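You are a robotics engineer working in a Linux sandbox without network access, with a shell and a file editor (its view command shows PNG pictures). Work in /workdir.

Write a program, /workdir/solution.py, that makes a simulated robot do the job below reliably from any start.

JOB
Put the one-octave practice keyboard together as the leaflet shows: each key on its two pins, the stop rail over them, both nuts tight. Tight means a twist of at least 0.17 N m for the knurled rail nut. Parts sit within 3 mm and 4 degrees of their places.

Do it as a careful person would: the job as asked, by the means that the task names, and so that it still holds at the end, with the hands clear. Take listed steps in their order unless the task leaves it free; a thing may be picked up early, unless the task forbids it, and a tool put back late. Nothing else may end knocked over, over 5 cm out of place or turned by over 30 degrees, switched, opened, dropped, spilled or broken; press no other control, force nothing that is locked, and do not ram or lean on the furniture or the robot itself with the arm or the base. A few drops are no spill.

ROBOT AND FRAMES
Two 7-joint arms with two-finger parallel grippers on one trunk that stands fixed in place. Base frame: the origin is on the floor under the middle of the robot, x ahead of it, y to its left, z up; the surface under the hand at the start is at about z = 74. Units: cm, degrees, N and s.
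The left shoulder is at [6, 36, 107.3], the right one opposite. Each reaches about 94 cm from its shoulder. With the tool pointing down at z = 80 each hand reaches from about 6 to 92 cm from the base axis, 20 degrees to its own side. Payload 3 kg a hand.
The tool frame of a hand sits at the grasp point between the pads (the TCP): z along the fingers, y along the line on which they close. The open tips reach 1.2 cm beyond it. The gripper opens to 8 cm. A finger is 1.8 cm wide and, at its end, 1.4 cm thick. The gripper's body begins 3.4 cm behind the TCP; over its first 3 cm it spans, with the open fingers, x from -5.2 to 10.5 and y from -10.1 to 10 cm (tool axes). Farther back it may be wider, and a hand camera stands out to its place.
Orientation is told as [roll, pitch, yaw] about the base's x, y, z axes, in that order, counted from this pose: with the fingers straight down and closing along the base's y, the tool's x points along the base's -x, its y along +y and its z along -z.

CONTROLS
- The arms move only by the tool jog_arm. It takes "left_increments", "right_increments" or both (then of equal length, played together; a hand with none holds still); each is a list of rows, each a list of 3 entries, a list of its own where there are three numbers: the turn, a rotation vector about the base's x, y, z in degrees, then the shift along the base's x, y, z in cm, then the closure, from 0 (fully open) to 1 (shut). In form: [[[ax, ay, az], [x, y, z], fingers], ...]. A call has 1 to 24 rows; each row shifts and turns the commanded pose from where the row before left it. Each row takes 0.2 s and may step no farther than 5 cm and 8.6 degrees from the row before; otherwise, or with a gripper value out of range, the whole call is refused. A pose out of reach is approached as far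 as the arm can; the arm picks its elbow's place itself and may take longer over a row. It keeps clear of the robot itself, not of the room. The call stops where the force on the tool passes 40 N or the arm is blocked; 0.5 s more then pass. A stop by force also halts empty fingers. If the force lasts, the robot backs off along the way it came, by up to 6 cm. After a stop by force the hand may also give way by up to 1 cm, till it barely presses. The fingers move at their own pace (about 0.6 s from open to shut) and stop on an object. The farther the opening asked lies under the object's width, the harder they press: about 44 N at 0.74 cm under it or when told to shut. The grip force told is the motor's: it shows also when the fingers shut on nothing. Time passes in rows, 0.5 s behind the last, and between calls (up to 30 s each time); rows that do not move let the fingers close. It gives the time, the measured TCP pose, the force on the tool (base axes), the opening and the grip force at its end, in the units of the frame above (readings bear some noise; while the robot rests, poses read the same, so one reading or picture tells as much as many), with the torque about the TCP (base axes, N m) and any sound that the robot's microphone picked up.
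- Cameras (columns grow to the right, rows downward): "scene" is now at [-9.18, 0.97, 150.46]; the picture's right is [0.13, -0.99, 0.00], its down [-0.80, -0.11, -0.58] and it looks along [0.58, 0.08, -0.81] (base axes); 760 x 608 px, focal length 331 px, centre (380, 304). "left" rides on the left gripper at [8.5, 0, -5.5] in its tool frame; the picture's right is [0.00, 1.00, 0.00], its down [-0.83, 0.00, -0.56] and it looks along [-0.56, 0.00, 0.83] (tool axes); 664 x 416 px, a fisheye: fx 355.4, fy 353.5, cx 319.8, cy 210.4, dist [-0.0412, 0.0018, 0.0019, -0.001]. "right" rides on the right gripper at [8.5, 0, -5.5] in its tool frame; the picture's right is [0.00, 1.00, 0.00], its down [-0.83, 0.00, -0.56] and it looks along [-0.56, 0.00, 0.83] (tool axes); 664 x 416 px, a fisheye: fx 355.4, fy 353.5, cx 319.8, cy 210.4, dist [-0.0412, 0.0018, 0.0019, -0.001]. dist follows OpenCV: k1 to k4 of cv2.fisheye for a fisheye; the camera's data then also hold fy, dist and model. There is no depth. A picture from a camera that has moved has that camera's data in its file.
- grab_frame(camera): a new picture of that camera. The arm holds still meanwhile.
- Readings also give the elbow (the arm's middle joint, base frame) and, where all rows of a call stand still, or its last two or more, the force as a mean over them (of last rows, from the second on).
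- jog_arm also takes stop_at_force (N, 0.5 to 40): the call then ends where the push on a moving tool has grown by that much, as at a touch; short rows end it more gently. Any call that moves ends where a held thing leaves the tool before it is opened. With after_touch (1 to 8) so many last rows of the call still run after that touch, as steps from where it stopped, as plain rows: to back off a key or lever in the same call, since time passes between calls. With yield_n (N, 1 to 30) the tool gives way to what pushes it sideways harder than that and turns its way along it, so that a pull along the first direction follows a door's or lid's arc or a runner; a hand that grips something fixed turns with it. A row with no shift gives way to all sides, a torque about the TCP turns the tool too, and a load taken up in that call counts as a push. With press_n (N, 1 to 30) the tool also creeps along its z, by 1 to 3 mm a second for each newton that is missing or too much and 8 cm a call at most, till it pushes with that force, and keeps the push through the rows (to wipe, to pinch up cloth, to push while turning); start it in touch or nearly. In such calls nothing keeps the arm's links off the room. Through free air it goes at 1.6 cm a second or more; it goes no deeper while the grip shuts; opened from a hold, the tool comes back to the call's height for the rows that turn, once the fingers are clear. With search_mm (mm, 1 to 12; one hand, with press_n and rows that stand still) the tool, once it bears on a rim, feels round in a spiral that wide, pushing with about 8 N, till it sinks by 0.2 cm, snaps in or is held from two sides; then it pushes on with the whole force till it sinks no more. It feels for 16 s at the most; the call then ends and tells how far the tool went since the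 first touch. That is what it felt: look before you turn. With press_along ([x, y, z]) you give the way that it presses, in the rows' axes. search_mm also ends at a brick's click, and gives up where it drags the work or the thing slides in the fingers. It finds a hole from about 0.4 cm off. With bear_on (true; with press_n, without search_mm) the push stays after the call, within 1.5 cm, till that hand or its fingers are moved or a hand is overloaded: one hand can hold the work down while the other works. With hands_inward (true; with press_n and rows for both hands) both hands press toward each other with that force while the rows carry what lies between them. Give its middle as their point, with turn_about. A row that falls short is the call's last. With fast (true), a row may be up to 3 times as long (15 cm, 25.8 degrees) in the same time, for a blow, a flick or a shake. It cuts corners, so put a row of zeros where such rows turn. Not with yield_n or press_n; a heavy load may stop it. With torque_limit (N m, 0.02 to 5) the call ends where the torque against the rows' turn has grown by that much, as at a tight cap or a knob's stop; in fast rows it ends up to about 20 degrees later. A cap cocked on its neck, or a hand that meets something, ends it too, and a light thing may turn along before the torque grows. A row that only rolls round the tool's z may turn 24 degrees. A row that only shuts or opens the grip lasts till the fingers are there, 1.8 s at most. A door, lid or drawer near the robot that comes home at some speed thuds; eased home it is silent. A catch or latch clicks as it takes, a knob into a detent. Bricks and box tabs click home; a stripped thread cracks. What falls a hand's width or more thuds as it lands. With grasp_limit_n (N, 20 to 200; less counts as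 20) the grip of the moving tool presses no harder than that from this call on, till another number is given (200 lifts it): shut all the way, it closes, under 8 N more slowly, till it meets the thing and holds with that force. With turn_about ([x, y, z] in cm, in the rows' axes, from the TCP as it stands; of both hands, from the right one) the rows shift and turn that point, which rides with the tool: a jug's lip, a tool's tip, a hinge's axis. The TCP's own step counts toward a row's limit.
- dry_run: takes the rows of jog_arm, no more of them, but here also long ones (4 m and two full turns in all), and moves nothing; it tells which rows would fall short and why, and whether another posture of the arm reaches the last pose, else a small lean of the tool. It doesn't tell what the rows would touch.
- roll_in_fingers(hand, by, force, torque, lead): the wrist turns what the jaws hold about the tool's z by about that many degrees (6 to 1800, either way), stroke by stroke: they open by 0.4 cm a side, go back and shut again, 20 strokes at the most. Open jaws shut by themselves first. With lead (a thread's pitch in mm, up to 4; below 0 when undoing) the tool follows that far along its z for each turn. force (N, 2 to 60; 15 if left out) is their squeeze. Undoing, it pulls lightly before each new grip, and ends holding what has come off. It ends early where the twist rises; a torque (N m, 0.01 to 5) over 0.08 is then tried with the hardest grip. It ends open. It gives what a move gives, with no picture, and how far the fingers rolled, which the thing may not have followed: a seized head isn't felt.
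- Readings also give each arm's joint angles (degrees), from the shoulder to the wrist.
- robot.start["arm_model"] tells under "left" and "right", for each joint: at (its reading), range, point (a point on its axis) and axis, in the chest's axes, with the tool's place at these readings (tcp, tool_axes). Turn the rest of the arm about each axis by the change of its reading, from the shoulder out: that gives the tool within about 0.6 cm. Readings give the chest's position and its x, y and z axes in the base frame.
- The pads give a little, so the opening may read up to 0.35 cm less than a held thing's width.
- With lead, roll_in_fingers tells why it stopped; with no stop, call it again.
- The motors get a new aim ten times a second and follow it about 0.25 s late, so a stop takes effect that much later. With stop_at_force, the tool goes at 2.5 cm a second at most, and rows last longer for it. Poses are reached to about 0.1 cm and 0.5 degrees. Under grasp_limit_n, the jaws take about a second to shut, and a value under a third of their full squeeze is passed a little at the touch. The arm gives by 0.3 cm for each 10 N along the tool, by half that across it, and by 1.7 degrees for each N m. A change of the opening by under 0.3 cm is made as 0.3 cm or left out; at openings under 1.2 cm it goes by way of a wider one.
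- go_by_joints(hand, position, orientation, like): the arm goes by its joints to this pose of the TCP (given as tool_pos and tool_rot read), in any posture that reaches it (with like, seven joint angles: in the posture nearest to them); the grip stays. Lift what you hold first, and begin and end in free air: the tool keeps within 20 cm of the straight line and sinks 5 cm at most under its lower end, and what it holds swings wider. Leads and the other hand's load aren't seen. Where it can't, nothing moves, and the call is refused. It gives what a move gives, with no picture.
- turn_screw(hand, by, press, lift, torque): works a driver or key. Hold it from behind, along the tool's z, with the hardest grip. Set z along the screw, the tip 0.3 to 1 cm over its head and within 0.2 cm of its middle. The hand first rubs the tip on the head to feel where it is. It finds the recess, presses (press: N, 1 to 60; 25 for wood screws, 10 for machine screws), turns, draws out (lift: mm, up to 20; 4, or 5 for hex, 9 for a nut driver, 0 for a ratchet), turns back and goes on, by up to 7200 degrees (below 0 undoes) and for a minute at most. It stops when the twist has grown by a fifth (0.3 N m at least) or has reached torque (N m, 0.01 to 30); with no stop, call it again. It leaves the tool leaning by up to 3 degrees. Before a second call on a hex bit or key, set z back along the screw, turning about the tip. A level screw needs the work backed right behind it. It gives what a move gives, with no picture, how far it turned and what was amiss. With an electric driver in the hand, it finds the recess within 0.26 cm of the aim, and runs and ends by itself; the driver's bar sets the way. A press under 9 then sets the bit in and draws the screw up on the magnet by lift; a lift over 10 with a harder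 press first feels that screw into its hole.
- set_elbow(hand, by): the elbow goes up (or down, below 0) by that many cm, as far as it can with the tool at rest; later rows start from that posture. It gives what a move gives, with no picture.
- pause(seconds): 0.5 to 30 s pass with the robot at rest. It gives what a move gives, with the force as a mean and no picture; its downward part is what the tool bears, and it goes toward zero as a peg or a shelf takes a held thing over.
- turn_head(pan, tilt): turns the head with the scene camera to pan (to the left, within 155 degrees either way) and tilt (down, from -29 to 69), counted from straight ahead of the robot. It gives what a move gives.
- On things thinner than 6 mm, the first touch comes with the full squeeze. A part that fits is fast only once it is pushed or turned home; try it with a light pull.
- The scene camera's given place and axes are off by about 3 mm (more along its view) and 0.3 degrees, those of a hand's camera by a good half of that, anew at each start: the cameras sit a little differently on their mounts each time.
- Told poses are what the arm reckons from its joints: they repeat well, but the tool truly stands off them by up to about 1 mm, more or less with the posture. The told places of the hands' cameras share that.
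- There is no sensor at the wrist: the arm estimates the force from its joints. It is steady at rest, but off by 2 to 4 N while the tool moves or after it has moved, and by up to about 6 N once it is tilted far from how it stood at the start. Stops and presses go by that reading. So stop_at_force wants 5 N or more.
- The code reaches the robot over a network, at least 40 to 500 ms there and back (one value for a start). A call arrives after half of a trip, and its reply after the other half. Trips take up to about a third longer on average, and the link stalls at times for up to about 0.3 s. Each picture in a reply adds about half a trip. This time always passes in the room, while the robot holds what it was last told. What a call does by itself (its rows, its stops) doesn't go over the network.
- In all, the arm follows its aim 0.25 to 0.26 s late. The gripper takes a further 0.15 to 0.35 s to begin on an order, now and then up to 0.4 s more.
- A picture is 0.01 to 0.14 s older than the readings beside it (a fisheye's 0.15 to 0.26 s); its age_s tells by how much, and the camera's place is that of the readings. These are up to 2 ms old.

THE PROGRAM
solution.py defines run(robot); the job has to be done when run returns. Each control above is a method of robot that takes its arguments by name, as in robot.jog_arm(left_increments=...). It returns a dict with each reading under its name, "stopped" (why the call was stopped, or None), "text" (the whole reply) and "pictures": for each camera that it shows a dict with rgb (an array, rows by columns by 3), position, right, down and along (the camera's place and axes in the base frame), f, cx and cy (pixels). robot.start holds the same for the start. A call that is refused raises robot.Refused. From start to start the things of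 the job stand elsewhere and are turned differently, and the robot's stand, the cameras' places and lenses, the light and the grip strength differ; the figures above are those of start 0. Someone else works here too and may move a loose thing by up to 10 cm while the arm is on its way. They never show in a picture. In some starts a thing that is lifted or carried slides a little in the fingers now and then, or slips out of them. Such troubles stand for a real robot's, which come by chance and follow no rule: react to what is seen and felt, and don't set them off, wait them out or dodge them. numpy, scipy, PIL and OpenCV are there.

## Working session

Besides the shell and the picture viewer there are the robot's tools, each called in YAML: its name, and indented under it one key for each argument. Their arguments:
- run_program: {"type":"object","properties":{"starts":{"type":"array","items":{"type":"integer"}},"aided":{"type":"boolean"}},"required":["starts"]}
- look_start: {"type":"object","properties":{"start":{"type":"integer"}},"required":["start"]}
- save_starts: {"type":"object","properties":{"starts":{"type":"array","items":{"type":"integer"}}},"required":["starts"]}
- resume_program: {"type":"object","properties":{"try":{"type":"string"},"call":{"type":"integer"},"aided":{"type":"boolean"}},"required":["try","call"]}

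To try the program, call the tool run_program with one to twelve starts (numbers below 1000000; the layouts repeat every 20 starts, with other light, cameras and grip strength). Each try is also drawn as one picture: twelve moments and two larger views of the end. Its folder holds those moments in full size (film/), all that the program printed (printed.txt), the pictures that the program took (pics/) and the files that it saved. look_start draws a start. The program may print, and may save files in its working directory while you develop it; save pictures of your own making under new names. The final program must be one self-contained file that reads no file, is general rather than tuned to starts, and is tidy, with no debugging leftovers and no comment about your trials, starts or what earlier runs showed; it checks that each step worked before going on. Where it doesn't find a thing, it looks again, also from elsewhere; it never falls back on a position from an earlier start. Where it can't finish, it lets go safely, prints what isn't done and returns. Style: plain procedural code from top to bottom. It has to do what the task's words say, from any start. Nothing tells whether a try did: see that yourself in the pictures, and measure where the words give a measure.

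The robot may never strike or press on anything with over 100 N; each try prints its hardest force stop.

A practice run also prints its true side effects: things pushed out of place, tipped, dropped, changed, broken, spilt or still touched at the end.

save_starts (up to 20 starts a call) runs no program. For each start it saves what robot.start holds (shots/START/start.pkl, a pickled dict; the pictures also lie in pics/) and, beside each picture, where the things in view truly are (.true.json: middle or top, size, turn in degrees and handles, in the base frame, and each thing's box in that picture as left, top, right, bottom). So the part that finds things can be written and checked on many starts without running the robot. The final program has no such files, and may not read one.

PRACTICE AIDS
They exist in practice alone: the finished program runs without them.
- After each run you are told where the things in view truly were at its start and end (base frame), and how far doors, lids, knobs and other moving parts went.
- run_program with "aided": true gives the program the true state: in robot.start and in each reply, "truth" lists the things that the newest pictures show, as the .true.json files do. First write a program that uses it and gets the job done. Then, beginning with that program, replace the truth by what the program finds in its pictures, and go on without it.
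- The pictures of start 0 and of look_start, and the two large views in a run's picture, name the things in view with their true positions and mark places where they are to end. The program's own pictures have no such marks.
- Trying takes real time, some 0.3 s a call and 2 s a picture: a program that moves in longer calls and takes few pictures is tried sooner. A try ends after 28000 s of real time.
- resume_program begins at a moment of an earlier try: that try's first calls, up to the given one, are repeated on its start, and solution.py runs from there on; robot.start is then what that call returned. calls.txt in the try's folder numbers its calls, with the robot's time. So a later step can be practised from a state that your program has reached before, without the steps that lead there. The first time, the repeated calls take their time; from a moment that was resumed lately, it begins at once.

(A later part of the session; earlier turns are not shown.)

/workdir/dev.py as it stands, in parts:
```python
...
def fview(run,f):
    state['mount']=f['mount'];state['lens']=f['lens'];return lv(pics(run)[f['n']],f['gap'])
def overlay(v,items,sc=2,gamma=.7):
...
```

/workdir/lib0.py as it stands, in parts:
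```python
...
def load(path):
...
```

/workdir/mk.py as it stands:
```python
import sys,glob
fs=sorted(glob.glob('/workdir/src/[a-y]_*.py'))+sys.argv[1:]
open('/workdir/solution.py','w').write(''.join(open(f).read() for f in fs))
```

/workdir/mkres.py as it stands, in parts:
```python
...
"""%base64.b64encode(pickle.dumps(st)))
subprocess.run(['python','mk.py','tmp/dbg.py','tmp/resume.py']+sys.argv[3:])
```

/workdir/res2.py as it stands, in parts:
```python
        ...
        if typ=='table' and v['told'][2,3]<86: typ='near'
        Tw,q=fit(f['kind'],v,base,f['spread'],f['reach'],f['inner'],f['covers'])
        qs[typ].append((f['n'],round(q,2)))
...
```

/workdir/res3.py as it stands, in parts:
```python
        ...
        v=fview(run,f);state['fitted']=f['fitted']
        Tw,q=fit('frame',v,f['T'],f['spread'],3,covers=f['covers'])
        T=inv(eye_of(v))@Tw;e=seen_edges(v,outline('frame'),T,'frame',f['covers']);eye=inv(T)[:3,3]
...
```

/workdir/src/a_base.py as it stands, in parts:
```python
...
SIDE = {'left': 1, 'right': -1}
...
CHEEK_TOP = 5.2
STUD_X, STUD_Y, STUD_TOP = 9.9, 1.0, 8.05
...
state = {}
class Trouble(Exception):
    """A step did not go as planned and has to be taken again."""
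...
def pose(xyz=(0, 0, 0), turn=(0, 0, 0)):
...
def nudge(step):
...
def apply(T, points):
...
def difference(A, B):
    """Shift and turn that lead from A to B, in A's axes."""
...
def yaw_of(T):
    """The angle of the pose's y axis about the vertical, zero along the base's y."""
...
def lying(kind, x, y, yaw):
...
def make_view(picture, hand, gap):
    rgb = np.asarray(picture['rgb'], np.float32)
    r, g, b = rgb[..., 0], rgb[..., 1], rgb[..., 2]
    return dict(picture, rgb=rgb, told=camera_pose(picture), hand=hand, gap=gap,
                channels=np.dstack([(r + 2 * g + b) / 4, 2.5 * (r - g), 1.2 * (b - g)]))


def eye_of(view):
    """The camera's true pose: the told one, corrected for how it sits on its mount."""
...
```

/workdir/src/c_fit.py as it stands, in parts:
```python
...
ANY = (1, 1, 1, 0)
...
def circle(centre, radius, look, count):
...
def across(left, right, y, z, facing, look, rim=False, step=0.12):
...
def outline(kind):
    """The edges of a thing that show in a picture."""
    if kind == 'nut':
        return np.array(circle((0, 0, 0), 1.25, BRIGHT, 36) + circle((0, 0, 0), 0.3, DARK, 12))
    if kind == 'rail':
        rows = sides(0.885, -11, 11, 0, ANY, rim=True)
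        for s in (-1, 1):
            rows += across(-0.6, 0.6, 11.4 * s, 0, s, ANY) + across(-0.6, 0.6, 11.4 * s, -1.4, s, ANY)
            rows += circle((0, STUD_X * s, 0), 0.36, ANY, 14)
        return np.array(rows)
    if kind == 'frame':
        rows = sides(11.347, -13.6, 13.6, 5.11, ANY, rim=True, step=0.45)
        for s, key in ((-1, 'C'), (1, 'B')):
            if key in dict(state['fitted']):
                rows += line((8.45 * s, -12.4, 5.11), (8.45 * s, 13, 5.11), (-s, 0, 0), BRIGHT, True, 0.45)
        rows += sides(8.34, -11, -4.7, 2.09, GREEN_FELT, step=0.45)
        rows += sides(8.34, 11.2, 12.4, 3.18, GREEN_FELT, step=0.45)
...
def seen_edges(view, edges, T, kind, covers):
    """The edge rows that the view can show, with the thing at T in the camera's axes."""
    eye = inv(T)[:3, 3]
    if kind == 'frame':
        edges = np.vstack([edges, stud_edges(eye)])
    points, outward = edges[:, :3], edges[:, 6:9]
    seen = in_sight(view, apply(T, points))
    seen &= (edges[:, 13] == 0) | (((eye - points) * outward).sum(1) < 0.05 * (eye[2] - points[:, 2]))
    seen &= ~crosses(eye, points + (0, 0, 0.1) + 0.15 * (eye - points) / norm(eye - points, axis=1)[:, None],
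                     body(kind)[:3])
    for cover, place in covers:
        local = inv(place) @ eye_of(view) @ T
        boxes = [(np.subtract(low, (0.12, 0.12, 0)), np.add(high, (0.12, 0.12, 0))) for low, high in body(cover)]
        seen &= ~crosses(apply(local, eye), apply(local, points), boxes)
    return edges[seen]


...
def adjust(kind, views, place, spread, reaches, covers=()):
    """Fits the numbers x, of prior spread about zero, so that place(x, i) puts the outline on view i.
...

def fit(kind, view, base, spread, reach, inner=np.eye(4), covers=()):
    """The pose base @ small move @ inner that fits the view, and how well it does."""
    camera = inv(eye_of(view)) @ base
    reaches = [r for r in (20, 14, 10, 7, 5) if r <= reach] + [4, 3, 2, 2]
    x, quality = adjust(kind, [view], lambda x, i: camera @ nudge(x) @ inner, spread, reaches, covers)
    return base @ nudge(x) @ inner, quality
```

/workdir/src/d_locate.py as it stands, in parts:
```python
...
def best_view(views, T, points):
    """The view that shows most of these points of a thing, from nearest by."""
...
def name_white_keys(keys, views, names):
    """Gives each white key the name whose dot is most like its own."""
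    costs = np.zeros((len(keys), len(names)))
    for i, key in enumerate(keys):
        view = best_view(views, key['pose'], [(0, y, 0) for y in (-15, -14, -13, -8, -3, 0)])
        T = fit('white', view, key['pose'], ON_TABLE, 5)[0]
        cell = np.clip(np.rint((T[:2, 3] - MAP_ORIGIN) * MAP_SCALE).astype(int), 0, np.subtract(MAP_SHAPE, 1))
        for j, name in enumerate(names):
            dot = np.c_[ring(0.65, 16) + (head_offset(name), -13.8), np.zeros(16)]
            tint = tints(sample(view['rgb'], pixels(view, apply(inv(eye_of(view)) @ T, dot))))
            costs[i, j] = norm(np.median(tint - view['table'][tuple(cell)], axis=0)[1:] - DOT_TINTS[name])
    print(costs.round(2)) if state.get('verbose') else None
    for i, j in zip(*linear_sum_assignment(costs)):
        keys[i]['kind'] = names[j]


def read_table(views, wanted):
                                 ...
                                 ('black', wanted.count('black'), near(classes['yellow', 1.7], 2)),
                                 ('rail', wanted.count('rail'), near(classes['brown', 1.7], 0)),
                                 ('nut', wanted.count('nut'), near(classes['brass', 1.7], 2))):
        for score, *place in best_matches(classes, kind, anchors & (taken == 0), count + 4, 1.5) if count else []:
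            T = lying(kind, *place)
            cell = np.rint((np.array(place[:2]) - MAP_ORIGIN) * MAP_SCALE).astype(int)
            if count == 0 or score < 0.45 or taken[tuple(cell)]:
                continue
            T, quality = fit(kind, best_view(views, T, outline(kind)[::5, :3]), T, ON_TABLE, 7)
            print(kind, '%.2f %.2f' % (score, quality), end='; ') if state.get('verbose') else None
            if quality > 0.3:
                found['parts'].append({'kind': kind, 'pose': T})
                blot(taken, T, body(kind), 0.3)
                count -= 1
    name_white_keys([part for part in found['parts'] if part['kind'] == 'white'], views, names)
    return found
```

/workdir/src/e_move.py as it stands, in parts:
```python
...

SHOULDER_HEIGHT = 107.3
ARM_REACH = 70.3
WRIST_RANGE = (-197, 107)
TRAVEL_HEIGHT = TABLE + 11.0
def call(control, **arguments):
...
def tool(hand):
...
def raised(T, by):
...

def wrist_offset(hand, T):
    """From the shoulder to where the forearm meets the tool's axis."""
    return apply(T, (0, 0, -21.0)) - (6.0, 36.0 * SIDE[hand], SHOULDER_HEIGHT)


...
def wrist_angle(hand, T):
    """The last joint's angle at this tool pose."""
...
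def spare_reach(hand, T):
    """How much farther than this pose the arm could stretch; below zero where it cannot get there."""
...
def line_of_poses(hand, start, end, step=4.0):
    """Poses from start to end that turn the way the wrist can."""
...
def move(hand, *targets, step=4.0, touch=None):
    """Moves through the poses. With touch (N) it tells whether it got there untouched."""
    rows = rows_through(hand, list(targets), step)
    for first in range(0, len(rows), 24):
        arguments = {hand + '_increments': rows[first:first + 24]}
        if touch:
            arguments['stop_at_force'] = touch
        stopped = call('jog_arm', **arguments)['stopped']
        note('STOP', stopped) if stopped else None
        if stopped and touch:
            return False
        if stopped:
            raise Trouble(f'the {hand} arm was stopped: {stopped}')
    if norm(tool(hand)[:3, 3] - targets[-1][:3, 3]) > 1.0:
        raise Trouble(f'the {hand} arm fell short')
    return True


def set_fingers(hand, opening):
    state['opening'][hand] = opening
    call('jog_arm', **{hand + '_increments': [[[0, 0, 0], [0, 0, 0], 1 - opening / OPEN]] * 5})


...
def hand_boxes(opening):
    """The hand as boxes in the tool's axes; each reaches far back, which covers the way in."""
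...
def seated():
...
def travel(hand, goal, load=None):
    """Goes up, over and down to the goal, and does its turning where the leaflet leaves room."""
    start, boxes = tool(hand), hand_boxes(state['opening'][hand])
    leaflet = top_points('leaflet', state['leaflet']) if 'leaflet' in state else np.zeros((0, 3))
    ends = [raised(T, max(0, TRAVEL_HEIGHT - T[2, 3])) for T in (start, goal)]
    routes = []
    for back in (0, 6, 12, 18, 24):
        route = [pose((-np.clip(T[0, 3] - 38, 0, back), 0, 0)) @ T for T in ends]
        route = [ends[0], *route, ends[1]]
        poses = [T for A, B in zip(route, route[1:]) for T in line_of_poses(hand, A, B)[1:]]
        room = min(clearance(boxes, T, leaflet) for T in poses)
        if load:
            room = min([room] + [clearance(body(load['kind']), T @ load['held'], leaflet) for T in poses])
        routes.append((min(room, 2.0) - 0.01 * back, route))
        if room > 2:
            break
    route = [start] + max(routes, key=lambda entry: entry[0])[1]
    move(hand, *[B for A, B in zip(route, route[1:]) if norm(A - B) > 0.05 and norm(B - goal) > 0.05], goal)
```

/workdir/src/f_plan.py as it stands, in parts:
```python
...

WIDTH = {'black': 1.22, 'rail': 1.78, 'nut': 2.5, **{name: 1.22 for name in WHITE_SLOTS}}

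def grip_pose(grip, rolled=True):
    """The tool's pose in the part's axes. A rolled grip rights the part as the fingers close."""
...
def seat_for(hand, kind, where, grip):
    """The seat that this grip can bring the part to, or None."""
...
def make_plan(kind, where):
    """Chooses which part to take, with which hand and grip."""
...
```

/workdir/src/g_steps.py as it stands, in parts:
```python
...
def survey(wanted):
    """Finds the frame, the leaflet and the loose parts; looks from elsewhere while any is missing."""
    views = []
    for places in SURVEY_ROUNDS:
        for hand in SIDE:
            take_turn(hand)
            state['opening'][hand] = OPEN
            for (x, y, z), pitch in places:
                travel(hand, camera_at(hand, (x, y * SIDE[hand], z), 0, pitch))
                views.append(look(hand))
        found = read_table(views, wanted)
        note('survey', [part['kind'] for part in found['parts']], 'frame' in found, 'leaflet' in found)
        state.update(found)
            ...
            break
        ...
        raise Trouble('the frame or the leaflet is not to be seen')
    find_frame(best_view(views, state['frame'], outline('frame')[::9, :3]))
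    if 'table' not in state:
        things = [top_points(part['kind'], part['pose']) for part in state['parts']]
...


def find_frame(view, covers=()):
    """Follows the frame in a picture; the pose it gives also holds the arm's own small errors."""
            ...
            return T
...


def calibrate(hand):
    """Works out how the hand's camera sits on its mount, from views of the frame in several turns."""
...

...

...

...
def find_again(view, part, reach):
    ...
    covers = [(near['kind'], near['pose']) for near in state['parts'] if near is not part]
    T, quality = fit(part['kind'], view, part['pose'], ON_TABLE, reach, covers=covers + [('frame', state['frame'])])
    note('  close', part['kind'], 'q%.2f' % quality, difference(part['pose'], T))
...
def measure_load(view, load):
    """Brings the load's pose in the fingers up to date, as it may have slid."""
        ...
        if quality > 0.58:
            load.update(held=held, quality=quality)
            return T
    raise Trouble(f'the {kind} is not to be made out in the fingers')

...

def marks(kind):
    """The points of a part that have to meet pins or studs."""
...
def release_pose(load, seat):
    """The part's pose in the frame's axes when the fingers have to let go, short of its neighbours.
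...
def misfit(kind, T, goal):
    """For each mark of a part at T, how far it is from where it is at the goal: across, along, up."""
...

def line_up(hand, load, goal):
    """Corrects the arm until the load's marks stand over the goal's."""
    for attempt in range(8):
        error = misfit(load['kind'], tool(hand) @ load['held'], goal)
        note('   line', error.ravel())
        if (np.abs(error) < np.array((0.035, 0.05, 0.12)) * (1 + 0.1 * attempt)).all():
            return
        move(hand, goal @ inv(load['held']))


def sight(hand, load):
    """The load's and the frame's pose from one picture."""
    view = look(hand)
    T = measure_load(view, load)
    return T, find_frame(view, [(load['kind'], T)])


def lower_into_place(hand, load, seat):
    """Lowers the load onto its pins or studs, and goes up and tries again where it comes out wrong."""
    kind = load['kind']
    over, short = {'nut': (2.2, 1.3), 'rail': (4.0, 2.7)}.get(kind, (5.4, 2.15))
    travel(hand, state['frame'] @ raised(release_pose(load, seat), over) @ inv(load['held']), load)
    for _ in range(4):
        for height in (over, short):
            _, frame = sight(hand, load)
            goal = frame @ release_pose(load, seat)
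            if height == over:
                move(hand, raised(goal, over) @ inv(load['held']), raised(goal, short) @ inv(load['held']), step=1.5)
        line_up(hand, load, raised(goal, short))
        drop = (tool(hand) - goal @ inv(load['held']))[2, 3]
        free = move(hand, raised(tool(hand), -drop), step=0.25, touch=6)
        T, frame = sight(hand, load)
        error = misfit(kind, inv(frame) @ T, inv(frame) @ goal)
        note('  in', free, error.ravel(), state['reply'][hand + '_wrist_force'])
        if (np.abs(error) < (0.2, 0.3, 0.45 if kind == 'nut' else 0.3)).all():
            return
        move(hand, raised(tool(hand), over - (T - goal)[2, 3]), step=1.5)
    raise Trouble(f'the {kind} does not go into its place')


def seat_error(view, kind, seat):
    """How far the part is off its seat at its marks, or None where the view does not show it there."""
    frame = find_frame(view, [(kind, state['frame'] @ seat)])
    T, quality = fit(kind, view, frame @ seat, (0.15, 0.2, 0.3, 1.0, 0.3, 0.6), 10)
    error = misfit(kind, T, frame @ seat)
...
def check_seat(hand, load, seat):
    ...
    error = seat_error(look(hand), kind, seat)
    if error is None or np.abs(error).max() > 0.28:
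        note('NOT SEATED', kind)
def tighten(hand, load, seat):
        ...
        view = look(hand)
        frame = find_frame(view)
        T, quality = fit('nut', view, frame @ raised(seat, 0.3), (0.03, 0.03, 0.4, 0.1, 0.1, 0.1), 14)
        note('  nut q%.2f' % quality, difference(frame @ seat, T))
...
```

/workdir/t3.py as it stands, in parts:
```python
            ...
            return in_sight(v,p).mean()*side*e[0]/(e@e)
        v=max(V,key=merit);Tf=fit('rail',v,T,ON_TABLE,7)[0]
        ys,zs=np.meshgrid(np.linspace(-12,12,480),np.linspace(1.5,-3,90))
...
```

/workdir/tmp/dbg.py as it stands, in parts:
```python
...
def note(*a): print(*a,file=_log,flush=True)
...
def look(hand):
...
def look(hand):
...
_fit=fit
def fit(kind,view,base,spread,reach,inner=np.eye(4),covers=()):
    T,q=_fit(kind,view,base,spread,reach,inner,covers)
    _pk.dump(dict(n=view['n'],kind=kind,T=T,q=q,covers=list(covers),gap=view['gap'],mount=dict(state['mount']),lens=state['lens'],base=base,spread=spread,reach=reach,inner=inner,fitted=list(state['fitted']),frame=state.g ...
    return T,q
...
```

```bash
cd /workdir && python - <<'EOF'
s=open('src/c_fit.py').read()
s=s.replace("""            rows += across(-0.6, 0.6, 11.4 * s, 0, s, ANY) + across(-0.6, 0.6, 11.4 * s, -1.4, s, ANY)
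            rows += circle((0, STUD_X * s, 0), 0.36, ANY, 14)""",
"""            rows += across(-0.6, 0.6, 11.4 * s, 0, s, ANY) + circle((0, STUD_X * s, 0), 0.37, ANY, 14)""")
s=s.replace("    for cover, place in covers:\n","    for cover, place in list(covers) + view['load']:\n")
a=s.index("def fit(")
s=s[:a]+'''def fit(kind, views, base, spread, reach, inner=np.eye(4), covers=()):
    """The pose base @ small move @ inner that fits the views, and how well it does."""
    cameras = [inv(eye_of(view)) @ base for view in views]
    reaches = [r for r in (20, 14, 10, 7, 5) if r <= reach] + [4, 3, 2, 2]
    x, quality = adjust(kind, views, lambda x, i: cameras[i] @ nudge(x) @ inner, spread, reaches, covers)
    return base @ nudge(x) @ inner, quality
'''
open('src/c_fit.py','w').write(s)
s=open('src/a_base.py').read()
s=s.replace("hand=hand, gap=gap,","hand=hand, gap=gap, load=[],")
open('src/a_base.py','w').write(s)
s=open('src/d_locate.py').read()
s=s.replace("fit('white', view, ","fit('white', [view], ").replace("fit(kind, best_view(views, T, outline(kind)[::5, :3]), T,","fit(kind, [best_view(views, T, outline(kind)[::5, :3])], T,")
open('src/d_locate.py','w').write(s)

s=open('src/g_steps.py').read()
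s=s.replace("    find_frame(best_view(views, state['frame'], outline('frame')[::9, :3]))\n",
"    find_frame([best_view([view for view in views if view['hand'] == hand], state['frame'], outline('frame')[::9, :3])\n                for hand in SIDE], sure=False)\n")
a=s.index("def find_frame(");b=s.index("def calibrate(")
s=s[:a]+'''def find_frame(views, sure=True):
    """Follows the frame in pictures; the pose it gives also holds the arm's own small errors."""
    T, quality = fit('frame', views, state['frame'], (0.15, 0.15, 0.05, 0.06, 0.06, 0.4), 5, covers=seated())
    note('  frame q%.2f' % quality, difference(state['frame'], T))
    if not sure or quality < 0.55 or (np.abs(difference(state['frame'], T)[[0, 1, 5]]) > (0.25, 0.25, 0.45)).any():
        wide = fit('frame', views, state['frame'], (1, 1, 0.05, 0.06, 0.06, 3), 20, covers=seated())
        note('  frame wide q%.2f' % wide[1], difference(state['frame'], wide[0]))
        if wide[1] > quality - 0.05:
            T, quality = wide
    if quality < 0.35:
        raise Trouble('the frame is not where it was')
    state['frame'] = lying('frame', *T[:2, 3], yaw_of(T))
    return T


'''+s[b:]
s=s.replace("fit(part['kind'], view, ","fit(part['kind'], [view], ").replace("fit(kind, view, ","fit(kind, [view], ").replace("fit('nut', view, ","fit('nut', [view], ")
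s=s.replace("""            load.update(held=held, quality=quality)
""","""            load.update(held=held, quality=quality)
            view['load'] = [(kind, T)]
""")
a=s.index("def line_up(");b=s.index("def seat_error(")
s=s[:a]+'''def line_up(hand, load, goal):
    """Corrects the arm until the load's marks stand over the goal's."""
    for attempt in range(8):
        error = misfit(load['kind'], tool(hand) @ load['held'], goal)
        note('   line', error.ravel())
        if (np.abs(error) < np.array((0.035, 0.05, 0.12)) * (1 + 0.1 * attempt)).all():
            return
        share = 1.0 if np.abs(error).max() > 0.15 else 0.6
        move(hand, tool(hand) @ nudge(share * difference(tool(hand), goal @ inv(load['held']))))


def feel_down(hand, load, start, end):
    """Lines the load up at the start and lowers it gently; tells whether it reached the end."""
    line_up(hand, load, start)
    free = move(hand, end @ inv(start) @ tool(hand), step=0.25, touch=6)
    error = misfit(load['kind'], measure_load(look(hand), load), end)
    note('  in', free, error.ravel(), state['reply'][hand + '_wrist_force'])
    return (np.abs(error) < (0.25, 0.3, 0.45 if load['kind'] == 'nut' else 0.25)).all()


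def sight(hand, load):
    """A picture in which the load has been measured."""
    view = look(hand)
    measure_load(view, load)
    return view


def lower_onto_pins(hand, load, seat):
    """Lowers a key onto its pins or a nut onto its stud, and tries a little aside where it catches."""
    over, short = (2.2, 1.3) if load['kind'] == 'nut' else (5.4, 2.15)
    travel(hand, state['frame'] @ raised(release_pose(load, seat), over) @ inv(load['held']), load)
    for aside in ASIDE:
        goal = find_frame([sight(hand, load)]) @ release_pose(load, seat)
        move(hand, raised(goal, over) @ inv(load['held']), raised(goal, short) @ inv(load['held']), step=1.5)
        goal = find_frame([sight(hand, load)]) @ pose(aside) @ release_pose(load, seat)
        if feel_down(hand, load, raised(goal, short), goal):
            return
        move(hand, raised(tool(hand), over - (tool(hand) @ load['held'] - goal)[2, 3]), step=1.5)
    raise Trouble(f"the {load['kind']} does not go into its place")


def lower_rail(hand, load, seat):
    """Threads the rail onto the stud under the camera, then lets its far end down onto the other."""
    on_studs, views = raised(seat, STUD_TOP - CHEEK_TOP), []
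    for beside in (2.5, -2.5):
        travel(hand, state['frame'] @ on_studs @ pose((beside, 0, 1.3)) @ inv(load['held']), load)
        views.append(sight(hand, load))
    frame = find_frame(views)
    end = np.sign(apply(inv(load['held']), state['lens'][hand][:3, 3])[1])
    hole = pose((0, end * STUD_X, -1.4))

    def tipped(near, far, aside, swing=0.0):
        turn = np.degrees(np.array([end * (near - far), 0, swing]) / (2 * STUD_X))
        return frame @ pose(aside) @ on_studs @ hole @ pose((0, 0, near), turn) @ inv(hole)

    for aside in ASIDE:
        if feel_down(hand, load, tipped(0.4, 1.3, aside), tipped(-0.5, 0.4, aside)):
            break
        move(hand, raised(tool(hand), 0.5))
    else:
        raise Trouble('the rail does not go onto the first stud')
    for swing in (0, 0.12, -0.12, 0, 0.24, -0.24, 0.36, -0.36):
        if feel_down(hand, load, tipped(-0.5, 0.4, aside, swing), tipped(-0.7, -0.6, aside, swing)):
            drop = (tool(hand) @ load['held'] - frame @ release_pose(load, seat))[2, 3]
            free = move(hand, raised(tool(hand), -drop), step=0.25, touch=8)
            note('  down', free, misfit('rail', tool(hand) @ load['held'], frame @ seat).ravel())
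            return
    raise Trouble('the rail does not go onto the second stud')


'''+s[b:]
s=s.replace("    frame = find_frame(view, [(kind, state['frame'] @ seat)])\n","    frame = find_frame([dict(view, load=[(kind, state['frame'] @ seat)])])\n")
s=s.replace("frame = find_frame(view)","frame = find_frame([view])")
s=s.replace("    lower_into_place(hand, load, seat)\n","    (lower_rail if kind == 'rail' else lower_onto_pins)(hand, load, seat)\n")
s=s.replace('''def marks(kind):''','''ASIDE = [(0, 0, 0), (0, 0, 0), (0, -0.1, 0), (0, 0.1, 0), (0.09, 0, 0), (-0.09, 0, 0)]


def marks(kind):''')
s=s.replace("if error is None or np.abs(error).max() > 0.28:","if error is None or np.abs(error).max() > 0.4:")
open('src/g_steps.py','w').write(s)

s=open('tmp/dbg.py').read()
s=s.replace("def fit(kind,view,base,spread,reach,inner=np.eye(4),covers=()):\n    T,q=_fit(kind,view,base,spread,reach,inner,covers)\n    _pk.dump(dict(n=view['n'],kind=kind,T=T,q=q,covers=list(covers),",
"def fit(kind,views,base,spread,reach,inner=np.eye(4),covers=()):\n    T,q=_fit(kind,views,base,spread,reach,inner,covers)\n    for view in views: _pk.dump(dict(n=view['n'],kind=kind,T=T,q=q,covers=list(covers)+view['load'],")
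open('tmp/dbg.py','w').write(s)
for f in ('res2.py','res3.py','t3.py'):
    s=open(f).read().replace("],v,base","],[v],base").replace("fit('frame',v,","fit('frame',[v],").replace("fit('rail',v,","fit('rail',[v],");open(f,'w').write(s)
s=open('dev.py').read()
s=s.replace("state['mount']=f['mount'];","state['fitted']=f['fitted'];state['mount']=f['mount'];")
open('dev.py','w').write(s)
EOF
cat tmp/dbg.py | tail -14; python mkres.py 015_start12 555.6
```

```text
_fits=open('fits.pkl','wb')
def look(hand):
    v=_look(hand);_n[0]+=1;v['n']=_n[0];note('  [pic %d]'%_n[0]);return v
_fit=fit
def fit(kind,views,base,spread,reach,inner=np.eye(4),covers=()):
    T,q=_fit(kind,views,base,spread,reach,inner,covers)
    for view in views: _pk.dump(dict(n=view['n'],kind=kind,T=T,q=q,covers=list(covers)+view['load'],gap=view['gap'],mount=dict(state['mount']),lens=state['lens'],base=base,spread=spread,reach=reach,inner=inner,fitted=list(state['fitted']),frame=state.get('frame')),_fits);_fits.flush()
    return T,q

_states=open('states.pkl','wb')
_install=install
def install(kind,where):
    _pk.dump({k:v for k,v in state.items() if k not in ('robot','reply')}|{'time':state['reply']['time']},_states);_states.flush()
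    _install(kind,where)
call ['343', '555.6', 's', 'jog_arm']
```

resume_program:
  try: "015_start12"
  call: 343

```text
start 12: the program ran to its end; ended at 823 s after 138 calls; force stops 0; side effects: none; picture: runs/017_start12/film.png
truly, at the start (base frame, cm): keyboard frame middle [55.1, 2.8, 78.0], turned -85.0 degrees; yellow-dotted white key middle [54.6, 19.1, 74.9], turned -87.0 degrees; black key middle [58.4, 23.5, 75.4], turned -92.0 degrees; blue-dotted white key middle [52.5, 29.1, 74.9], turned -85.0 degrees; red-dotted white key middle [54.9, 35.3, 74.9], turned -88.0 degrees; black key middle [55.6, 39.8, 75.4], turned -88.0 degrees; green-dotted white key middle [52.8, 50.6, 74.9], turned -123.0 degrees; black key middle [58.3, -13.7, 75.4], turned -94.0 degrees; purple-dotted white key middle [54.5, -17.7, 74.9], turned -90.0 degrees; black key middle [55.3, -23.6, 75.4], turned -79.0 degrees; orange-dotted white key middle [52.1, -32.9, 74.9], turned -95.0 degrees; black key middle [76.9, -30.6, 75.4], turned -134.0 degrees; teal-dotted white key middle [53.6, -50.4, 74.9], turned -51.0 degrees; key stop rail middle [77.3, 28.6, 74.7], turned 105.0 degrees; knurled rail nut middle [83.4, -1.1, 74.7], turned 175.0 degrees; knurled rail nut middle [73.7, -15.8, 74.7], turned -139.0 degrees
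truly, at the end (base frame, cm): keyboard frame middle [55.1, 2.9, 78.0], turned -85.0 degrees; yellow-dotted white key middle [55.2, 5.3, 78.2], turned -85.0 degrees; black key middle [58.4, -0.2, 78.7], turned -85.0 degrees; blue-dotted white key middle [55.9, -1.7, 78.2], turned -85.0 degrees; red-dotted white key middle [54.9, 9.9, 78.2], turned -85.0 degrees; black key middle [57.6, 9.3, 78.7], turned -85.0 degrees; green-dotted white key middle [55.5, 3.0, 78.2], turned -85.0 degrees; black key middle [58.6, -3.0, 78.7], turned -85.0 degrees; purple-dotted white key middle [56.1, -4.1, 78.2], turned -85.0 degrees; black key middle [58.2, 2.4, 78.7], turned -85.0 degrees; orange-dotted white key middle [55.1, 7.6, 78.2], turned -85.0 degrees; black key middle [57.8, 6.6, 78.7], turned -85.0 degrees; teal-dotted white key middle [55.7, 0.6, 78.2], turned -85.0 degrees; key stop rail middle [56.1, 2.9, 80.0], turned 95.0 degrees; knurled rail nut middle [83.4, -1.1, 74.7], turned 175.0 degrees; knurled rail nut middle [73.8, -15.9, 74.7], turned -138.0 degrees
Trying again: the right arm fell short
Trying again: the right arm fell short
Trying again: the right arm fell short
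```

```bash
cd /workdir; R=$(ls -d runs/* | tail -1); grep -v -E "^   line" $R/log.txt | cut -c1-520 | awk '/\[pic/{printf "%s",$0;next}{print}' | head -120
```

```text
  [pic 1]  [pic 2]  [pic 3]  [pic 4]  [pic 5]  [pic 6]  [pic 7]  [pic 8]survey ['rail', 'nut', 'nut'] True True
  frame q0.55 [-0.09  0.21  0.02  0.    0.01  1.86]
  frame wide q0.94 [-0.16  0.41  0.01  0.01 -0.01  3.05]
rail 0 left {'along': 4, 'spin': -90, 'depth': 0.95, 'opening': 2.78} False 588.7
  [pic 9]  close rail q0.82 [ 0.04  0.04 -0.01  0.01  0.   -0.16]
  grip {'along': 4, 'spin': -90, 'depth': 0.95, 'opening': 2.78}
  [pic 10]  close rail q1.00 [ 0.02 -0.08 -0.   -0.   -0.   -0.05]
  at [ 0.06  0.03  0.    0.    0.2  -0.28]
  gap 1.71
  [pic 11]  held q1.00 [-0.04  0.02  0.03  0.02 -0.38 -0.32]
  [pic 12]  held q0.89 [-0.01  0.   -0.    0.    0.02  0.  ]
  [pic 13]  held q1.00 [-0.    0.    0.    0.    0.01 -0.02]
  frame q0.84 [ 0.    0.02  0.02 -0.05 -0.01  0.05]
  [pic 14]  held q0.79 [ 0.   -0.    0.    0.   -0.    0.02]
  in True [-0.1   0.06 -0.11 -0.06  0.06  0.01] [-1.6, 0.0, -0.2]
  [pic 15]  held q1.00 [ 0.   -0.   -0.    0.   -0.02  0.02]
  in True [-0.06 -0.01 -0.05 -0.02 -0.01  0.03] [-0.6, 0.7, -0.7]
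  down True [-0.01  0.    0.68  0.01  0.    0.66]
  [pic 16]  frame q0.87 [-0.07  0.01  0.   -0.02  0.03  0.05]
  seat q0.78 [-0.06  0.04  0.08  0.09  0.04  0.23]
nut -1 right {'spin': 60, 'depth': 0.95, 'opening': 3.5} False 642.2
  [pic 17]  close nut q1.00 [-0.06 -0.02 -0.   -0.    0.   -0.  ]
  grip {'spin': 60, 'depth': 0.95, 'opening': 3.5}
  [pic 18]  close nut q1.00 [-0.06  0.   -0.01 -0.    0.   -0.  ]
  at [-0.01 -0.04  0.05 -0.1  -0.1  -0.2 ]
  gap 2.61
  [pic 19]  held q0.92 [-0.01  0.04  0.05 -0.01  0.04  0.  ]
TROUBLE the right arm fell short 668.1
STOP stopped in row 17 (right hand): the force on the tool changed by as much as was asked; the commanded pose now lies on the row's line, as far along as the tool got
  [pic 20]  [pic 21]  [pic 22]  [pic 23]  [pic 24]  [pic 25]  [pic 26]  [pic 27]survey ['nut', 'nut'] True True
  frame q0.98 [-0.16  0.41 -0.04  0.   -0.02 -0.85]
  frame wide q0.99 [-0.16  0.43 -0.04  0.01 -0.02 -0.95]
nut -1 right {'spin': 60, 'depth': 0.95, 'opening': 3.5} False 711.8
  [pic 28]  close nut q1.00 [-0.01  0.07 -0.   -0.    0.   -0.  ]
  grip {'spin': 60, 'depth': 0.95, 'opening': 3.5}
  [pic 29]  close nut q1.00 [-0.04 -0.02 -0.01 -0.    0.   -0.  ]
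  at [ 0.06 -0.   -0.01  0.1   0.    0.  ]
  gap 2.61
  [pic 30]  held q0.88 [ 0.02  0.04  0.06 -0.07  0.06 -0.  ]
TROUBLE the right arm fell short 736.2
STOP stopped in row 17 (right hand): the force on the tool changed by as much as was asked; the commanded pose now lies on the row's line, as far along as the tool got
  [pic 31]  [pic 32]  [pic 33]  [pic 34]  [pic 35]  [pic 36]  [pic 37]  [pic 38]survey ['nut', 'nut'] True True
  frame q0.94 [-0.27 -0.23 -0.03  0.01 -0.01  0.96]
  frame wide q0.97 [-0.28 -0.24 -0.03  0.01 -0.01  1.06]
nut -1 right {'spin': 60, 'depth': 0.95, 'opening': 3.5} False 782.0
  [pic 39]  close nut q1.00 [-0.07  0.03 -0.   -0.    0.   -0.  ]
  grip {'spin': 60, 'depth': 0.95, 'opening': 3.5}
  [pic 40]  close nut q1.00 [-0.01  0.03 -0.01 -0.    0.   -0.  ]
  at [ 0.02 -0.01  0.    0.    0.1  -0.  ]
  gap 2.61
  [pic 41]  held q0.92 [ 0.06  0.04  0.06  0.01  0.03 -0.  ]
TROUBLE the right arm fell short 805.3
```

```bash
cd /workdir && python - <<'EOF'
s=open('src/e_move.py').read()
s=s.replace("""        raise Trouble(f'the {hand} arm fell short')""","""        note('SHORT', [(T[:3, 3], round(yaw_of(T)), round(wrist_angle(hand, T)), round(spare_reach(hand, T), 1)) for T in targets], state['reply']['text'])
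        raise Trouble(f'the {hand} arm fell short')""")
open('src/e_move.py','w').write(s)
s=open('src/f_plan.py').read()
s=s.replace("'nut': 2.5,","'nut': 2.6,")
open('src/f_plan.py','w').write(s)
EOF
python - <<'EOF'
from dev import *
S=[]
with open('runs/017_start12/states.pkl','rb') as f:
    while True:
        try:S.append(pickle.load(f))
        except EOFError:break
state.update(S[1])
p=make_plan('nut',-1);print(p['grip'],p['hand'],p['part']['pose'][:3,3])
seat=seat_for('right','nut',-1,p['grip'])
A=p['part']['pose']@grip_pose(p['grip']);B=state['frame']@seat@grip_pose(p['grip'])
for T in line_of_poses('right',raised(A,9),raised(B,3)): print(T[:3,3],round(yaw_of(T)),round(wrist_angle('right',T)),round(spare_reach('right',T),1))
EOF
grep -n "66[0-9]\.\|65[0-9]\." runs/017_start12/calls.txt
```

```text
{'along': 0, 'spin': 60, 'roll': 0, 'pitch': 0, 'depth': 0.95, 'opening': 3.6, 'cost': 0.0} right [ 73.7  -15.68  75.5 ]
[ 73.7  -15.68  84.75] 60 -43 8.4
[ 71.64 -12.51  84.82] 64 -44 9.4
[69.59 -9.34 84.88] 68 -45 10.1
[67.53 -6.17 84.95] 72 -46 10.7
[65.48 -2.99 85.02] 76 -47 11.1
[63.43  0.18 85.08] 80 -47 11.2
[61.37  3.35 85.15] 83 -48 11.2
[59.32  6.52 85.22] 87 -49 10.9
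[57.26  9.69 85.28] 91 -50 10.4
[55.21 12.86 85.35] 95 -50 9.7
397:397 652.2 s jog_arm
398:398 652.5 s grab_frame
399:399 654.3 s jog_arm
400:400 656.8 s jog_arm
401:401 657.1 s grab_frame
402:402 659.4 s jog_arm
403:403 661.6 s jog_arm
404:404 663.1 s jog_arm
405:405 664.9 s jog_arm
406:406 665.2 s grab_frame
407:407 668.1 s jog_arm
```

resume_program:
  try: "017_start12"
  call: 406

```text
start 12: the program ran to its end; ended at 825 s after 84 calls; force stops 0; side effects: none; picture: runs/018_start12/film.png
truly, at the start (base frame, cm): keyboard frame middle [55.1, 2.8, 78.0], turned -85.0 degrees; yellow-dotted white key middle [54.6, 19.1, 74.9], turned -87.0 degrees; black key middle [58.4, 23.5, 75.4], turned -92.0 degrees; blue-dotted white key middle [52.5, 29.1, 74.9], turned -85.0 degrees; red-dotted white key middle [54.9, 35.3, 74.9], turned -88.0 degrees; black key middle [55.6, 39.8, 75.4], turned -88.0 degrees; green-dotted white key middle [52.8, 50.6, 74.9], turned -123.0 degrees; black key middle [58.3, -13.7, 75.4], turned -94.0 degrees; purple-dotted white key middle [54.5, -17.7, 74.9], turned -90.0 degrees; black key middle [55.3, -23.6, 75.4], turned -79.0 degrees; orange-dotted white key middle [52.1, -32.9, 74.9], turned -95.0 degrees; black key middle [76.9, -30.6, 75.4], turned -134.0 degrees; teal-dotted white key middle [53.6, -50.4, 74.9], turned -51.0 degrees; key stop rail middle [77.3, 28.6, 74.7], turned 105.0 degrees; knurled rail nut middle [83.4, -1.1, 74.7], turned 175.0 degrees; knurled rail nut middle [73.7, -15.8, 74.7], turned -139.0 degrees
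truly, at the end (base frame, cm): keyboard frame middle [55.1, 2.9, 78.0], turned -85.0 degrees; yellow-dotted white key middle [55.2, 5.3, 78.2], turned -85.0 degrees; black key middle [58.4, -0.2, 78.7], turned -85.0 degrees; blue-dotted white key middle [55.9, -1.7, 78.2], turned -85.0 degrees; red-dotted white key middle [54.9, 9.9, 78.2], turned -85.0 degrees; black key middle [57.6, 9.3, 78.7], turned -85.0 degrees; green-dotted white key middle [55.5, 3.0, 78.2], turned -85.0 degrees; black key middle [58.6, -3.0, 78.7], turned -85.0 degrees; purple-dotted white key middle [56.1, -4.1, 78.2], turned -85.0 degrees; black key middle [58.2, 2.4, 78.7], turned -85.0 degrees; orange-dotted white key middle [55.1, 7.6, 78.2], turned -85.0 degrees; black key middle [57.8, 6.6, 78.7], turned -85.0 degrees; teal-dotted white key middle [55.7, 0.6, 78.2], turned -85.0 degrees; key stop rail middle [56.1, 2.9, 80.0], turned 95.0 degrees; knurled rail nut middle [83.4, -1.1, 74.7], turned 175.0 degrees; knurled rail nut middle [71.9, -17.5, 74.7], turned -141.0 degrees
Trying again: the left arm fell short
Trying again: the left arm fell short
Trying again: the left arm fell short
```

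```bash
cd /workdir && python mkres.py 017_start12 642.2; grep -n "TROUBLE" -B6 runs/018_start12/log.txt | head -30 | cut -c1-200
```

```text
call ['394', '642.2', 's', 'jog_arm']
8-  [pic 8]
9-survey ['nut', 'nut'] True True
10-  [pic 9]
11-  [pic 10]
12-  [pic 11]
13-  [pic 12]
14:TROUBLE the left arm fell short 723.0
--
22-  [pic 20]
23-survey ['nut', 'nut'] True True
24-  [pic 21]
25-  [pic 22]
26-  [pic 23]
27-  [pic 24]
28:TROUBLE the left arm fell short 772.7
--
36-  [pic 32]
37-survey ['nut', 'nut'] True True
38-  [pic 33]
39-  [pic 34]
40-  [pic 35]
41-  [pic 36]
42:TROUBLE the left arm fell short 820.6
```

resume_program:
  try: "017_start12"
  call: 394

```text
start 12: the program ran to its end; ended at 847 s after 103 calls; force stops 0; side effects: none; picture: runs/019_start12/film.png
truly, at the start (base frame, cm): keyboard frame middle [55.1, 2.8, 78.0], turned -85.0 degrees; yellow-dotted white key middle [54.6, 19.1, 74.9], turned -87.0 degrees; black key middle [58.4, 23.5, 75.4], turned -92.0 degrees; blue-dotted white key middle [52.5, 29.1, 74.9], turned -85.0 degrees; red-dotted white key middle [54.9, 35.3, 74.9], turned -88.0 degrees; black key middle [55.6, 39.8, 75.4], turned -88.0 degrees; green-dotted white key middle [52.8, 50.6, 74.9], turned -123.0 degrees; black key middle [58.3, -13.7, 75.4], turned -94.0 degrees; purple-dotted white key middle [54.5, -17.7, 74.9], turned -90.0 degrees; black key middle [55.3, -23.6, 75.4], turned -79.0 degrees; orange-dotted white key middle [52.1, -32.9, 74.9], turned -95.0 degrees; black key middle [76.9, -30.6, 75.4], turned -134.0 degrees; teal-dotted white key middle [53.6, -50.4, 74.9], turned -51.0 degrees; key stop rail middle [77.3, 28.6, 74.7], turned 105.0 degrees; knurled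 rail nut middle [83.4, -1.1, 74.7], turned 175.0 degrees; knurled rail nut middle [73.7, -15.8, 74.7], turned -139.0 degrees
truly, at the end (base frame, cm): keyboard frame middle [55.1, 2.9, 78.0], turned -85.0 degrees; yellow-dotted white key middle [55.2, 5.3, 78.2], turned -85.0 degrees; black key middle [58.4, -0.2, 78.7], turned -85.0 degrees; blue-dotted white key middle [55.9, -1.7, 78.2], turned -85.0 degrees; red-dotted white key middle [54.9, 9.9, 78.2], turned -85.0 degrees; black key middle [57.6, 9.3, 78.7], turned -85.0 degrees; green-dotted white key middle [55.5, 3.0, 78.2], turned -85.0 degrees; black key middle [58.6, -3.0, 78.7], turned -85.0 degrees; purple-dotted white key middle [56.1, -4.1, 78.2], turned -85.0 degrees; black key middle [58.2, 2.4, 78.7], turned -85.0 degrees; orange-dotted white key middle [55.1, 7.6, 78.2], turned -85.0 degrees; black key middle [57.8, 6.6, 78.7], turned -85.0 degrees; teal-dotted white key middle [55.7, 0.6, 78.2], turned -85.0 degrees; key stop rail middle [56.1, 2.9, 80.0], turned 95.0 degrees; knurled rail nut middle [83.4, -1.1, 74.7], turned 175.0 degrees; knurled rail nut middle [73.8, -15.8, 74.7], turned -138.0 degrees
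Trying again: the right arm fell short
Trying again: the right arm fell short
Trying again: the right arm fell short
```

```bash
cd /workdir; R=$(ls -d runs/* | tail -1); grep -m1 -A32 SHORT $R/log.txt | cut -c1-900
```

```text
SHORT [(array([55.22, 12.95, 85.09]), 95, -50, np.float64(9.7))] time: 695.9
left_tool_pos: [35.14, 57.92, 108.03]
left_tool_rot: [-0.1, 0.1, 0.0]
left_wrist_force: [-0.7, 0.1, -0.7]
left_torque: [0.06, 0.19, 0.13]
left_finger_gap: 8.0
left_gripper_force: 0.1
left_joint angles: [45.0, -81.0, -56.7, 143.2, -57.3, 101.6, 14.3]
left_elbow: [-10.71, 62.4, 116.7]
right_tool_pos: [59.27, 6.35, 84.98]
right_tool_rot: [-0.1, -0.4, 87.4]
right_wrist_force: [1.3, 0.0, -0.5]
right_torque: [-0.04, 0.29, -0.02]
right_finger_gap: 2.61
right_gripper_force: 35.3
right_joint angles: [163.8, -98.7, -84.8, 91.1, -98.7, 94.9, -13.3]
right_elbow: [38.41, -36.91, 103.31]
right hand out of reach, approached as far as the arm can: row 8 (row 8: joint 1, 2 at its end (1 is at the shoulder); short by 3.9 cm and 4.0 degrees)
right joints allow a turn about the tool's z of: [130.0, -190.0]
chest position: [-0.02, 0.01, 107.31]
chest axes: [[1.0, -0.0001, 0.0], [0.0001, 1.0, 0.0], [0.0, 0.0, 1.0]]
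head pan, tilt: [0.6, 50.9]
TROUBLE the right arm fell short 695.9
STOP stopped in row 17 (right hand): the force on the tool changed by as much as was asked; the commanded pose now lies on the row's line, as far along as the tool got
  [pic 12]
  [pic 13]
  [pic 14]
  [pic 15]
  [pic 16]
  [pic 17]
  [pic 18]
  [pic 19]
survey ['nut', 'nut'] True True
```

```bash
cd /workdir && python - <<'EOF'
s=open('src/e_move.py').read()
s=s.replace('''def set_fingers(''','''def raise_elbow(hand):
    """The elbow sinks sideways over many moves, until the shoulder's joints reach their ends."""
    sideways = np.cross((0, 0, 1), wrist_offset(hand, tool(hand)))
    lean = (state['reply'][hand + '_elbow'] - shoulder(hand)) @ sideways / norm(sideways)
    note('    lean %.0f' % lean, hand, state['reply'][hand + '_joint angles'], round(wrist_angle(hand, tool(hand))), tool(hand)[:3, 3])
    if abs(lean) > 10:
        t = state['reply']['time']
        call('set_elbow', hand=hand, by=40)
        note('    ELBOW', state['reply'][hand + '_elbow'], state['reply'][hand + '_joint angles'], tool(hand)[:3, 3], round(state['reply']['time'] - t, 1))


def set_fingers(''')
s=s.replace('''def wrist_offset(hand, T):
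    """From the shoulder to where the forearm meets the tool's axis."""
    return apply(T, (0, 0, -21.0)) - (6.0, 36.0 * SIDE[hand], SHOULDER_HEIGHT)''','''def shoulder(hand):
    return np.array([6.0, 36.0 * SIDE[hand], 107.3])


def wrist_offset(hand, T):
    """From the shoulder to where the forearm meets the tool's axis."""
    return apply(T, (0, 0, -21.0)) - shoulder(hand)''')
s=s.replace("SHOULDER_HEIGHT = 107.3\n","")
s=s.replace('''    start, boxes = tool(hand), hand_boxes(state['opening'][hand])
''','''    if tool(hand)[2, 3] > TRAVEL_HEIGHT - 2.5:
        raise_elbow(hand)
    start, boxes = tool(hand), hand_boxes(state['opening'][hand])
''')
open('src/e_move.py','w').write(s)
EOF
python mkres.py 017_start12 642.2; python - <<'EOF'
import pickle
d=pickle.load(open('/workdir/shots/0/start.pkl','rb'))
for j in d['arm_model']['left']['joints'] if 'joints' in d['arm_model']['left'] else [d['arm_model']['left']]: print(j)
EOF
```

```text
call ['394', '642.2', 's', 'jog_arm']
{'at': [2.33, -4.22, 2.27, 125.49, 0.2, 58.76, 4.5], 'range': [[-164.0, 164.0], [-99.0, 99.0], [-164.0, 164.0], [6.0, 174.0], [-164.0, 164.0], [-33.0, 179.0], [-209.0, 119.0]], 'point': [[6.0, 36.0, 0.0], [6.0, 36.0, 0.0], [3.68, 36.09, 31.51], [11.88, 35.43, 32.12], [48.87, 32.49, 19.24], [48.87, 32.49, 19.24], [57.63, 31.8, 8.54]], 'axis': [[0.0, 0.0, -1.0], [0.0407, 0.9992, 0.0], [0.0735, -0.003, -0.9973], [0.0803, 0.9968, 0.0029], [-0.8521, 0.0671, 0.5191], [0.0784, 0.9969, -0.0001], [0.0006, 0.0001, 1.0]], 'slides': [False, False, False, False, False, False, False], 'tcp': [57.63, 31.8, -1.46], 'tool_axes': [[-1.0, 0.0, 0.0006], [0.0, 1.0, -0.0001], [-0.0006, -0.0001, -1.0]]}
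```

resume_program:
  try: "017_start12"
  call: 394

```text
start 12: the program ran to its end; ended at 1093 s after 100 calls; force stops 0; side effects: none; picture: runs/020_start12/film.png
truly, at the start (base frame, cm): keyboard frame middle [55.1, 2.8, 78.0], turned -85.0 degrees; yellow-dotted white key middle [54.6, 19.1, 74.9], turned -87.0 degrees; black key middle [58.4, 23.5, 75.4], turned -92.0 degrees; blue-dotted white key middle [52.5, 29.1, 74.9], turned -85.0 degrees; red-dotted white key middle [54.9, 35.3, 74.9], turned -88.0 degrees; black key middle [55.6, 39.8, 75.4], turned -88.0 degrees; green-dotted white key middle [52.8, 50.6, 74.9], turned -123.0 degrees; black key middle [58.3, -13.7, 75.4], turned -94.0 degrees; purple-dotted white key middle [54.5, -17.7, 74.9], turned -90.0 degrees; black key middle [55.3, -23.6, 75.4], turned -79.0 degrees; orange-dotted white key middle [52.1, -32.9, 74.9], turned -95.0 degrees; black key middle [76.9, -30.6, 75.4], turned -134.0 degrees; teal-dotted white key middle [53.6, -50.4, 74.9], turned -51.0 degrees; key stop rail middle [77.3, 28.6, 74.7], turned 105.0 degrees; knurled rail nut middle [83.4, -1.1, 74.7], turned 175.0 degrees; knurled rail nut middle [73.7, -15.8, 74.7], turned -139.0 degrees
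truly, at the end (base frame, cm): keyboard frame middle [55.1, 2.9, 78.0], turned -85.0 degrees; yellow-dotted white key middle [55.2, 5.3, 78.2], turned -85.0 degrees; black key middle [58.4, -0.2, 78.7], turned -85.0 degrees; blue-dotted white key middle [55.9, -1.7, 78.2], turned -85.0 degrees; red-dotted white key middle [54.9, 9.9, 78.2], turned -85.0 degrees; black key middle [57.6, 9.3, 78.7], turned -85.0 degrees; green-dotted white key middle [55.5, 3.0, 78.2], turned -85.0 degrees; black key middle [58.6, -2.9, 78.7], turned -85.0 degrees; purple-dotted white key middle [56.1, -4.1, 78.2], turned -85.0 degrees; black key middle [58.2, 2.4, 78.7], turned -85.0 degrees; orange-dotted white key middle [55.1, 7.6, 78.2], turned -85.0 degrees; black key middle [57.8, 6.6, 78.7], turned -85.0 degrees; teal-dotted white key middle [55.7, 0.6, 78.2], turned -85.0 degrees; key stop rail middle [56.1, 2.9, 80.0], turned 95.0 degrees; knurled rail nut middle [83.4, -1.1, 74.7], turned 175.0 degrees; knurled rail nut middle [55.2, 12.8, 81.4], turned -113.0 degrees
Trying again: the left arm fell short
Trying again: the left arm fell short
Trying again: the left arm fell short
```

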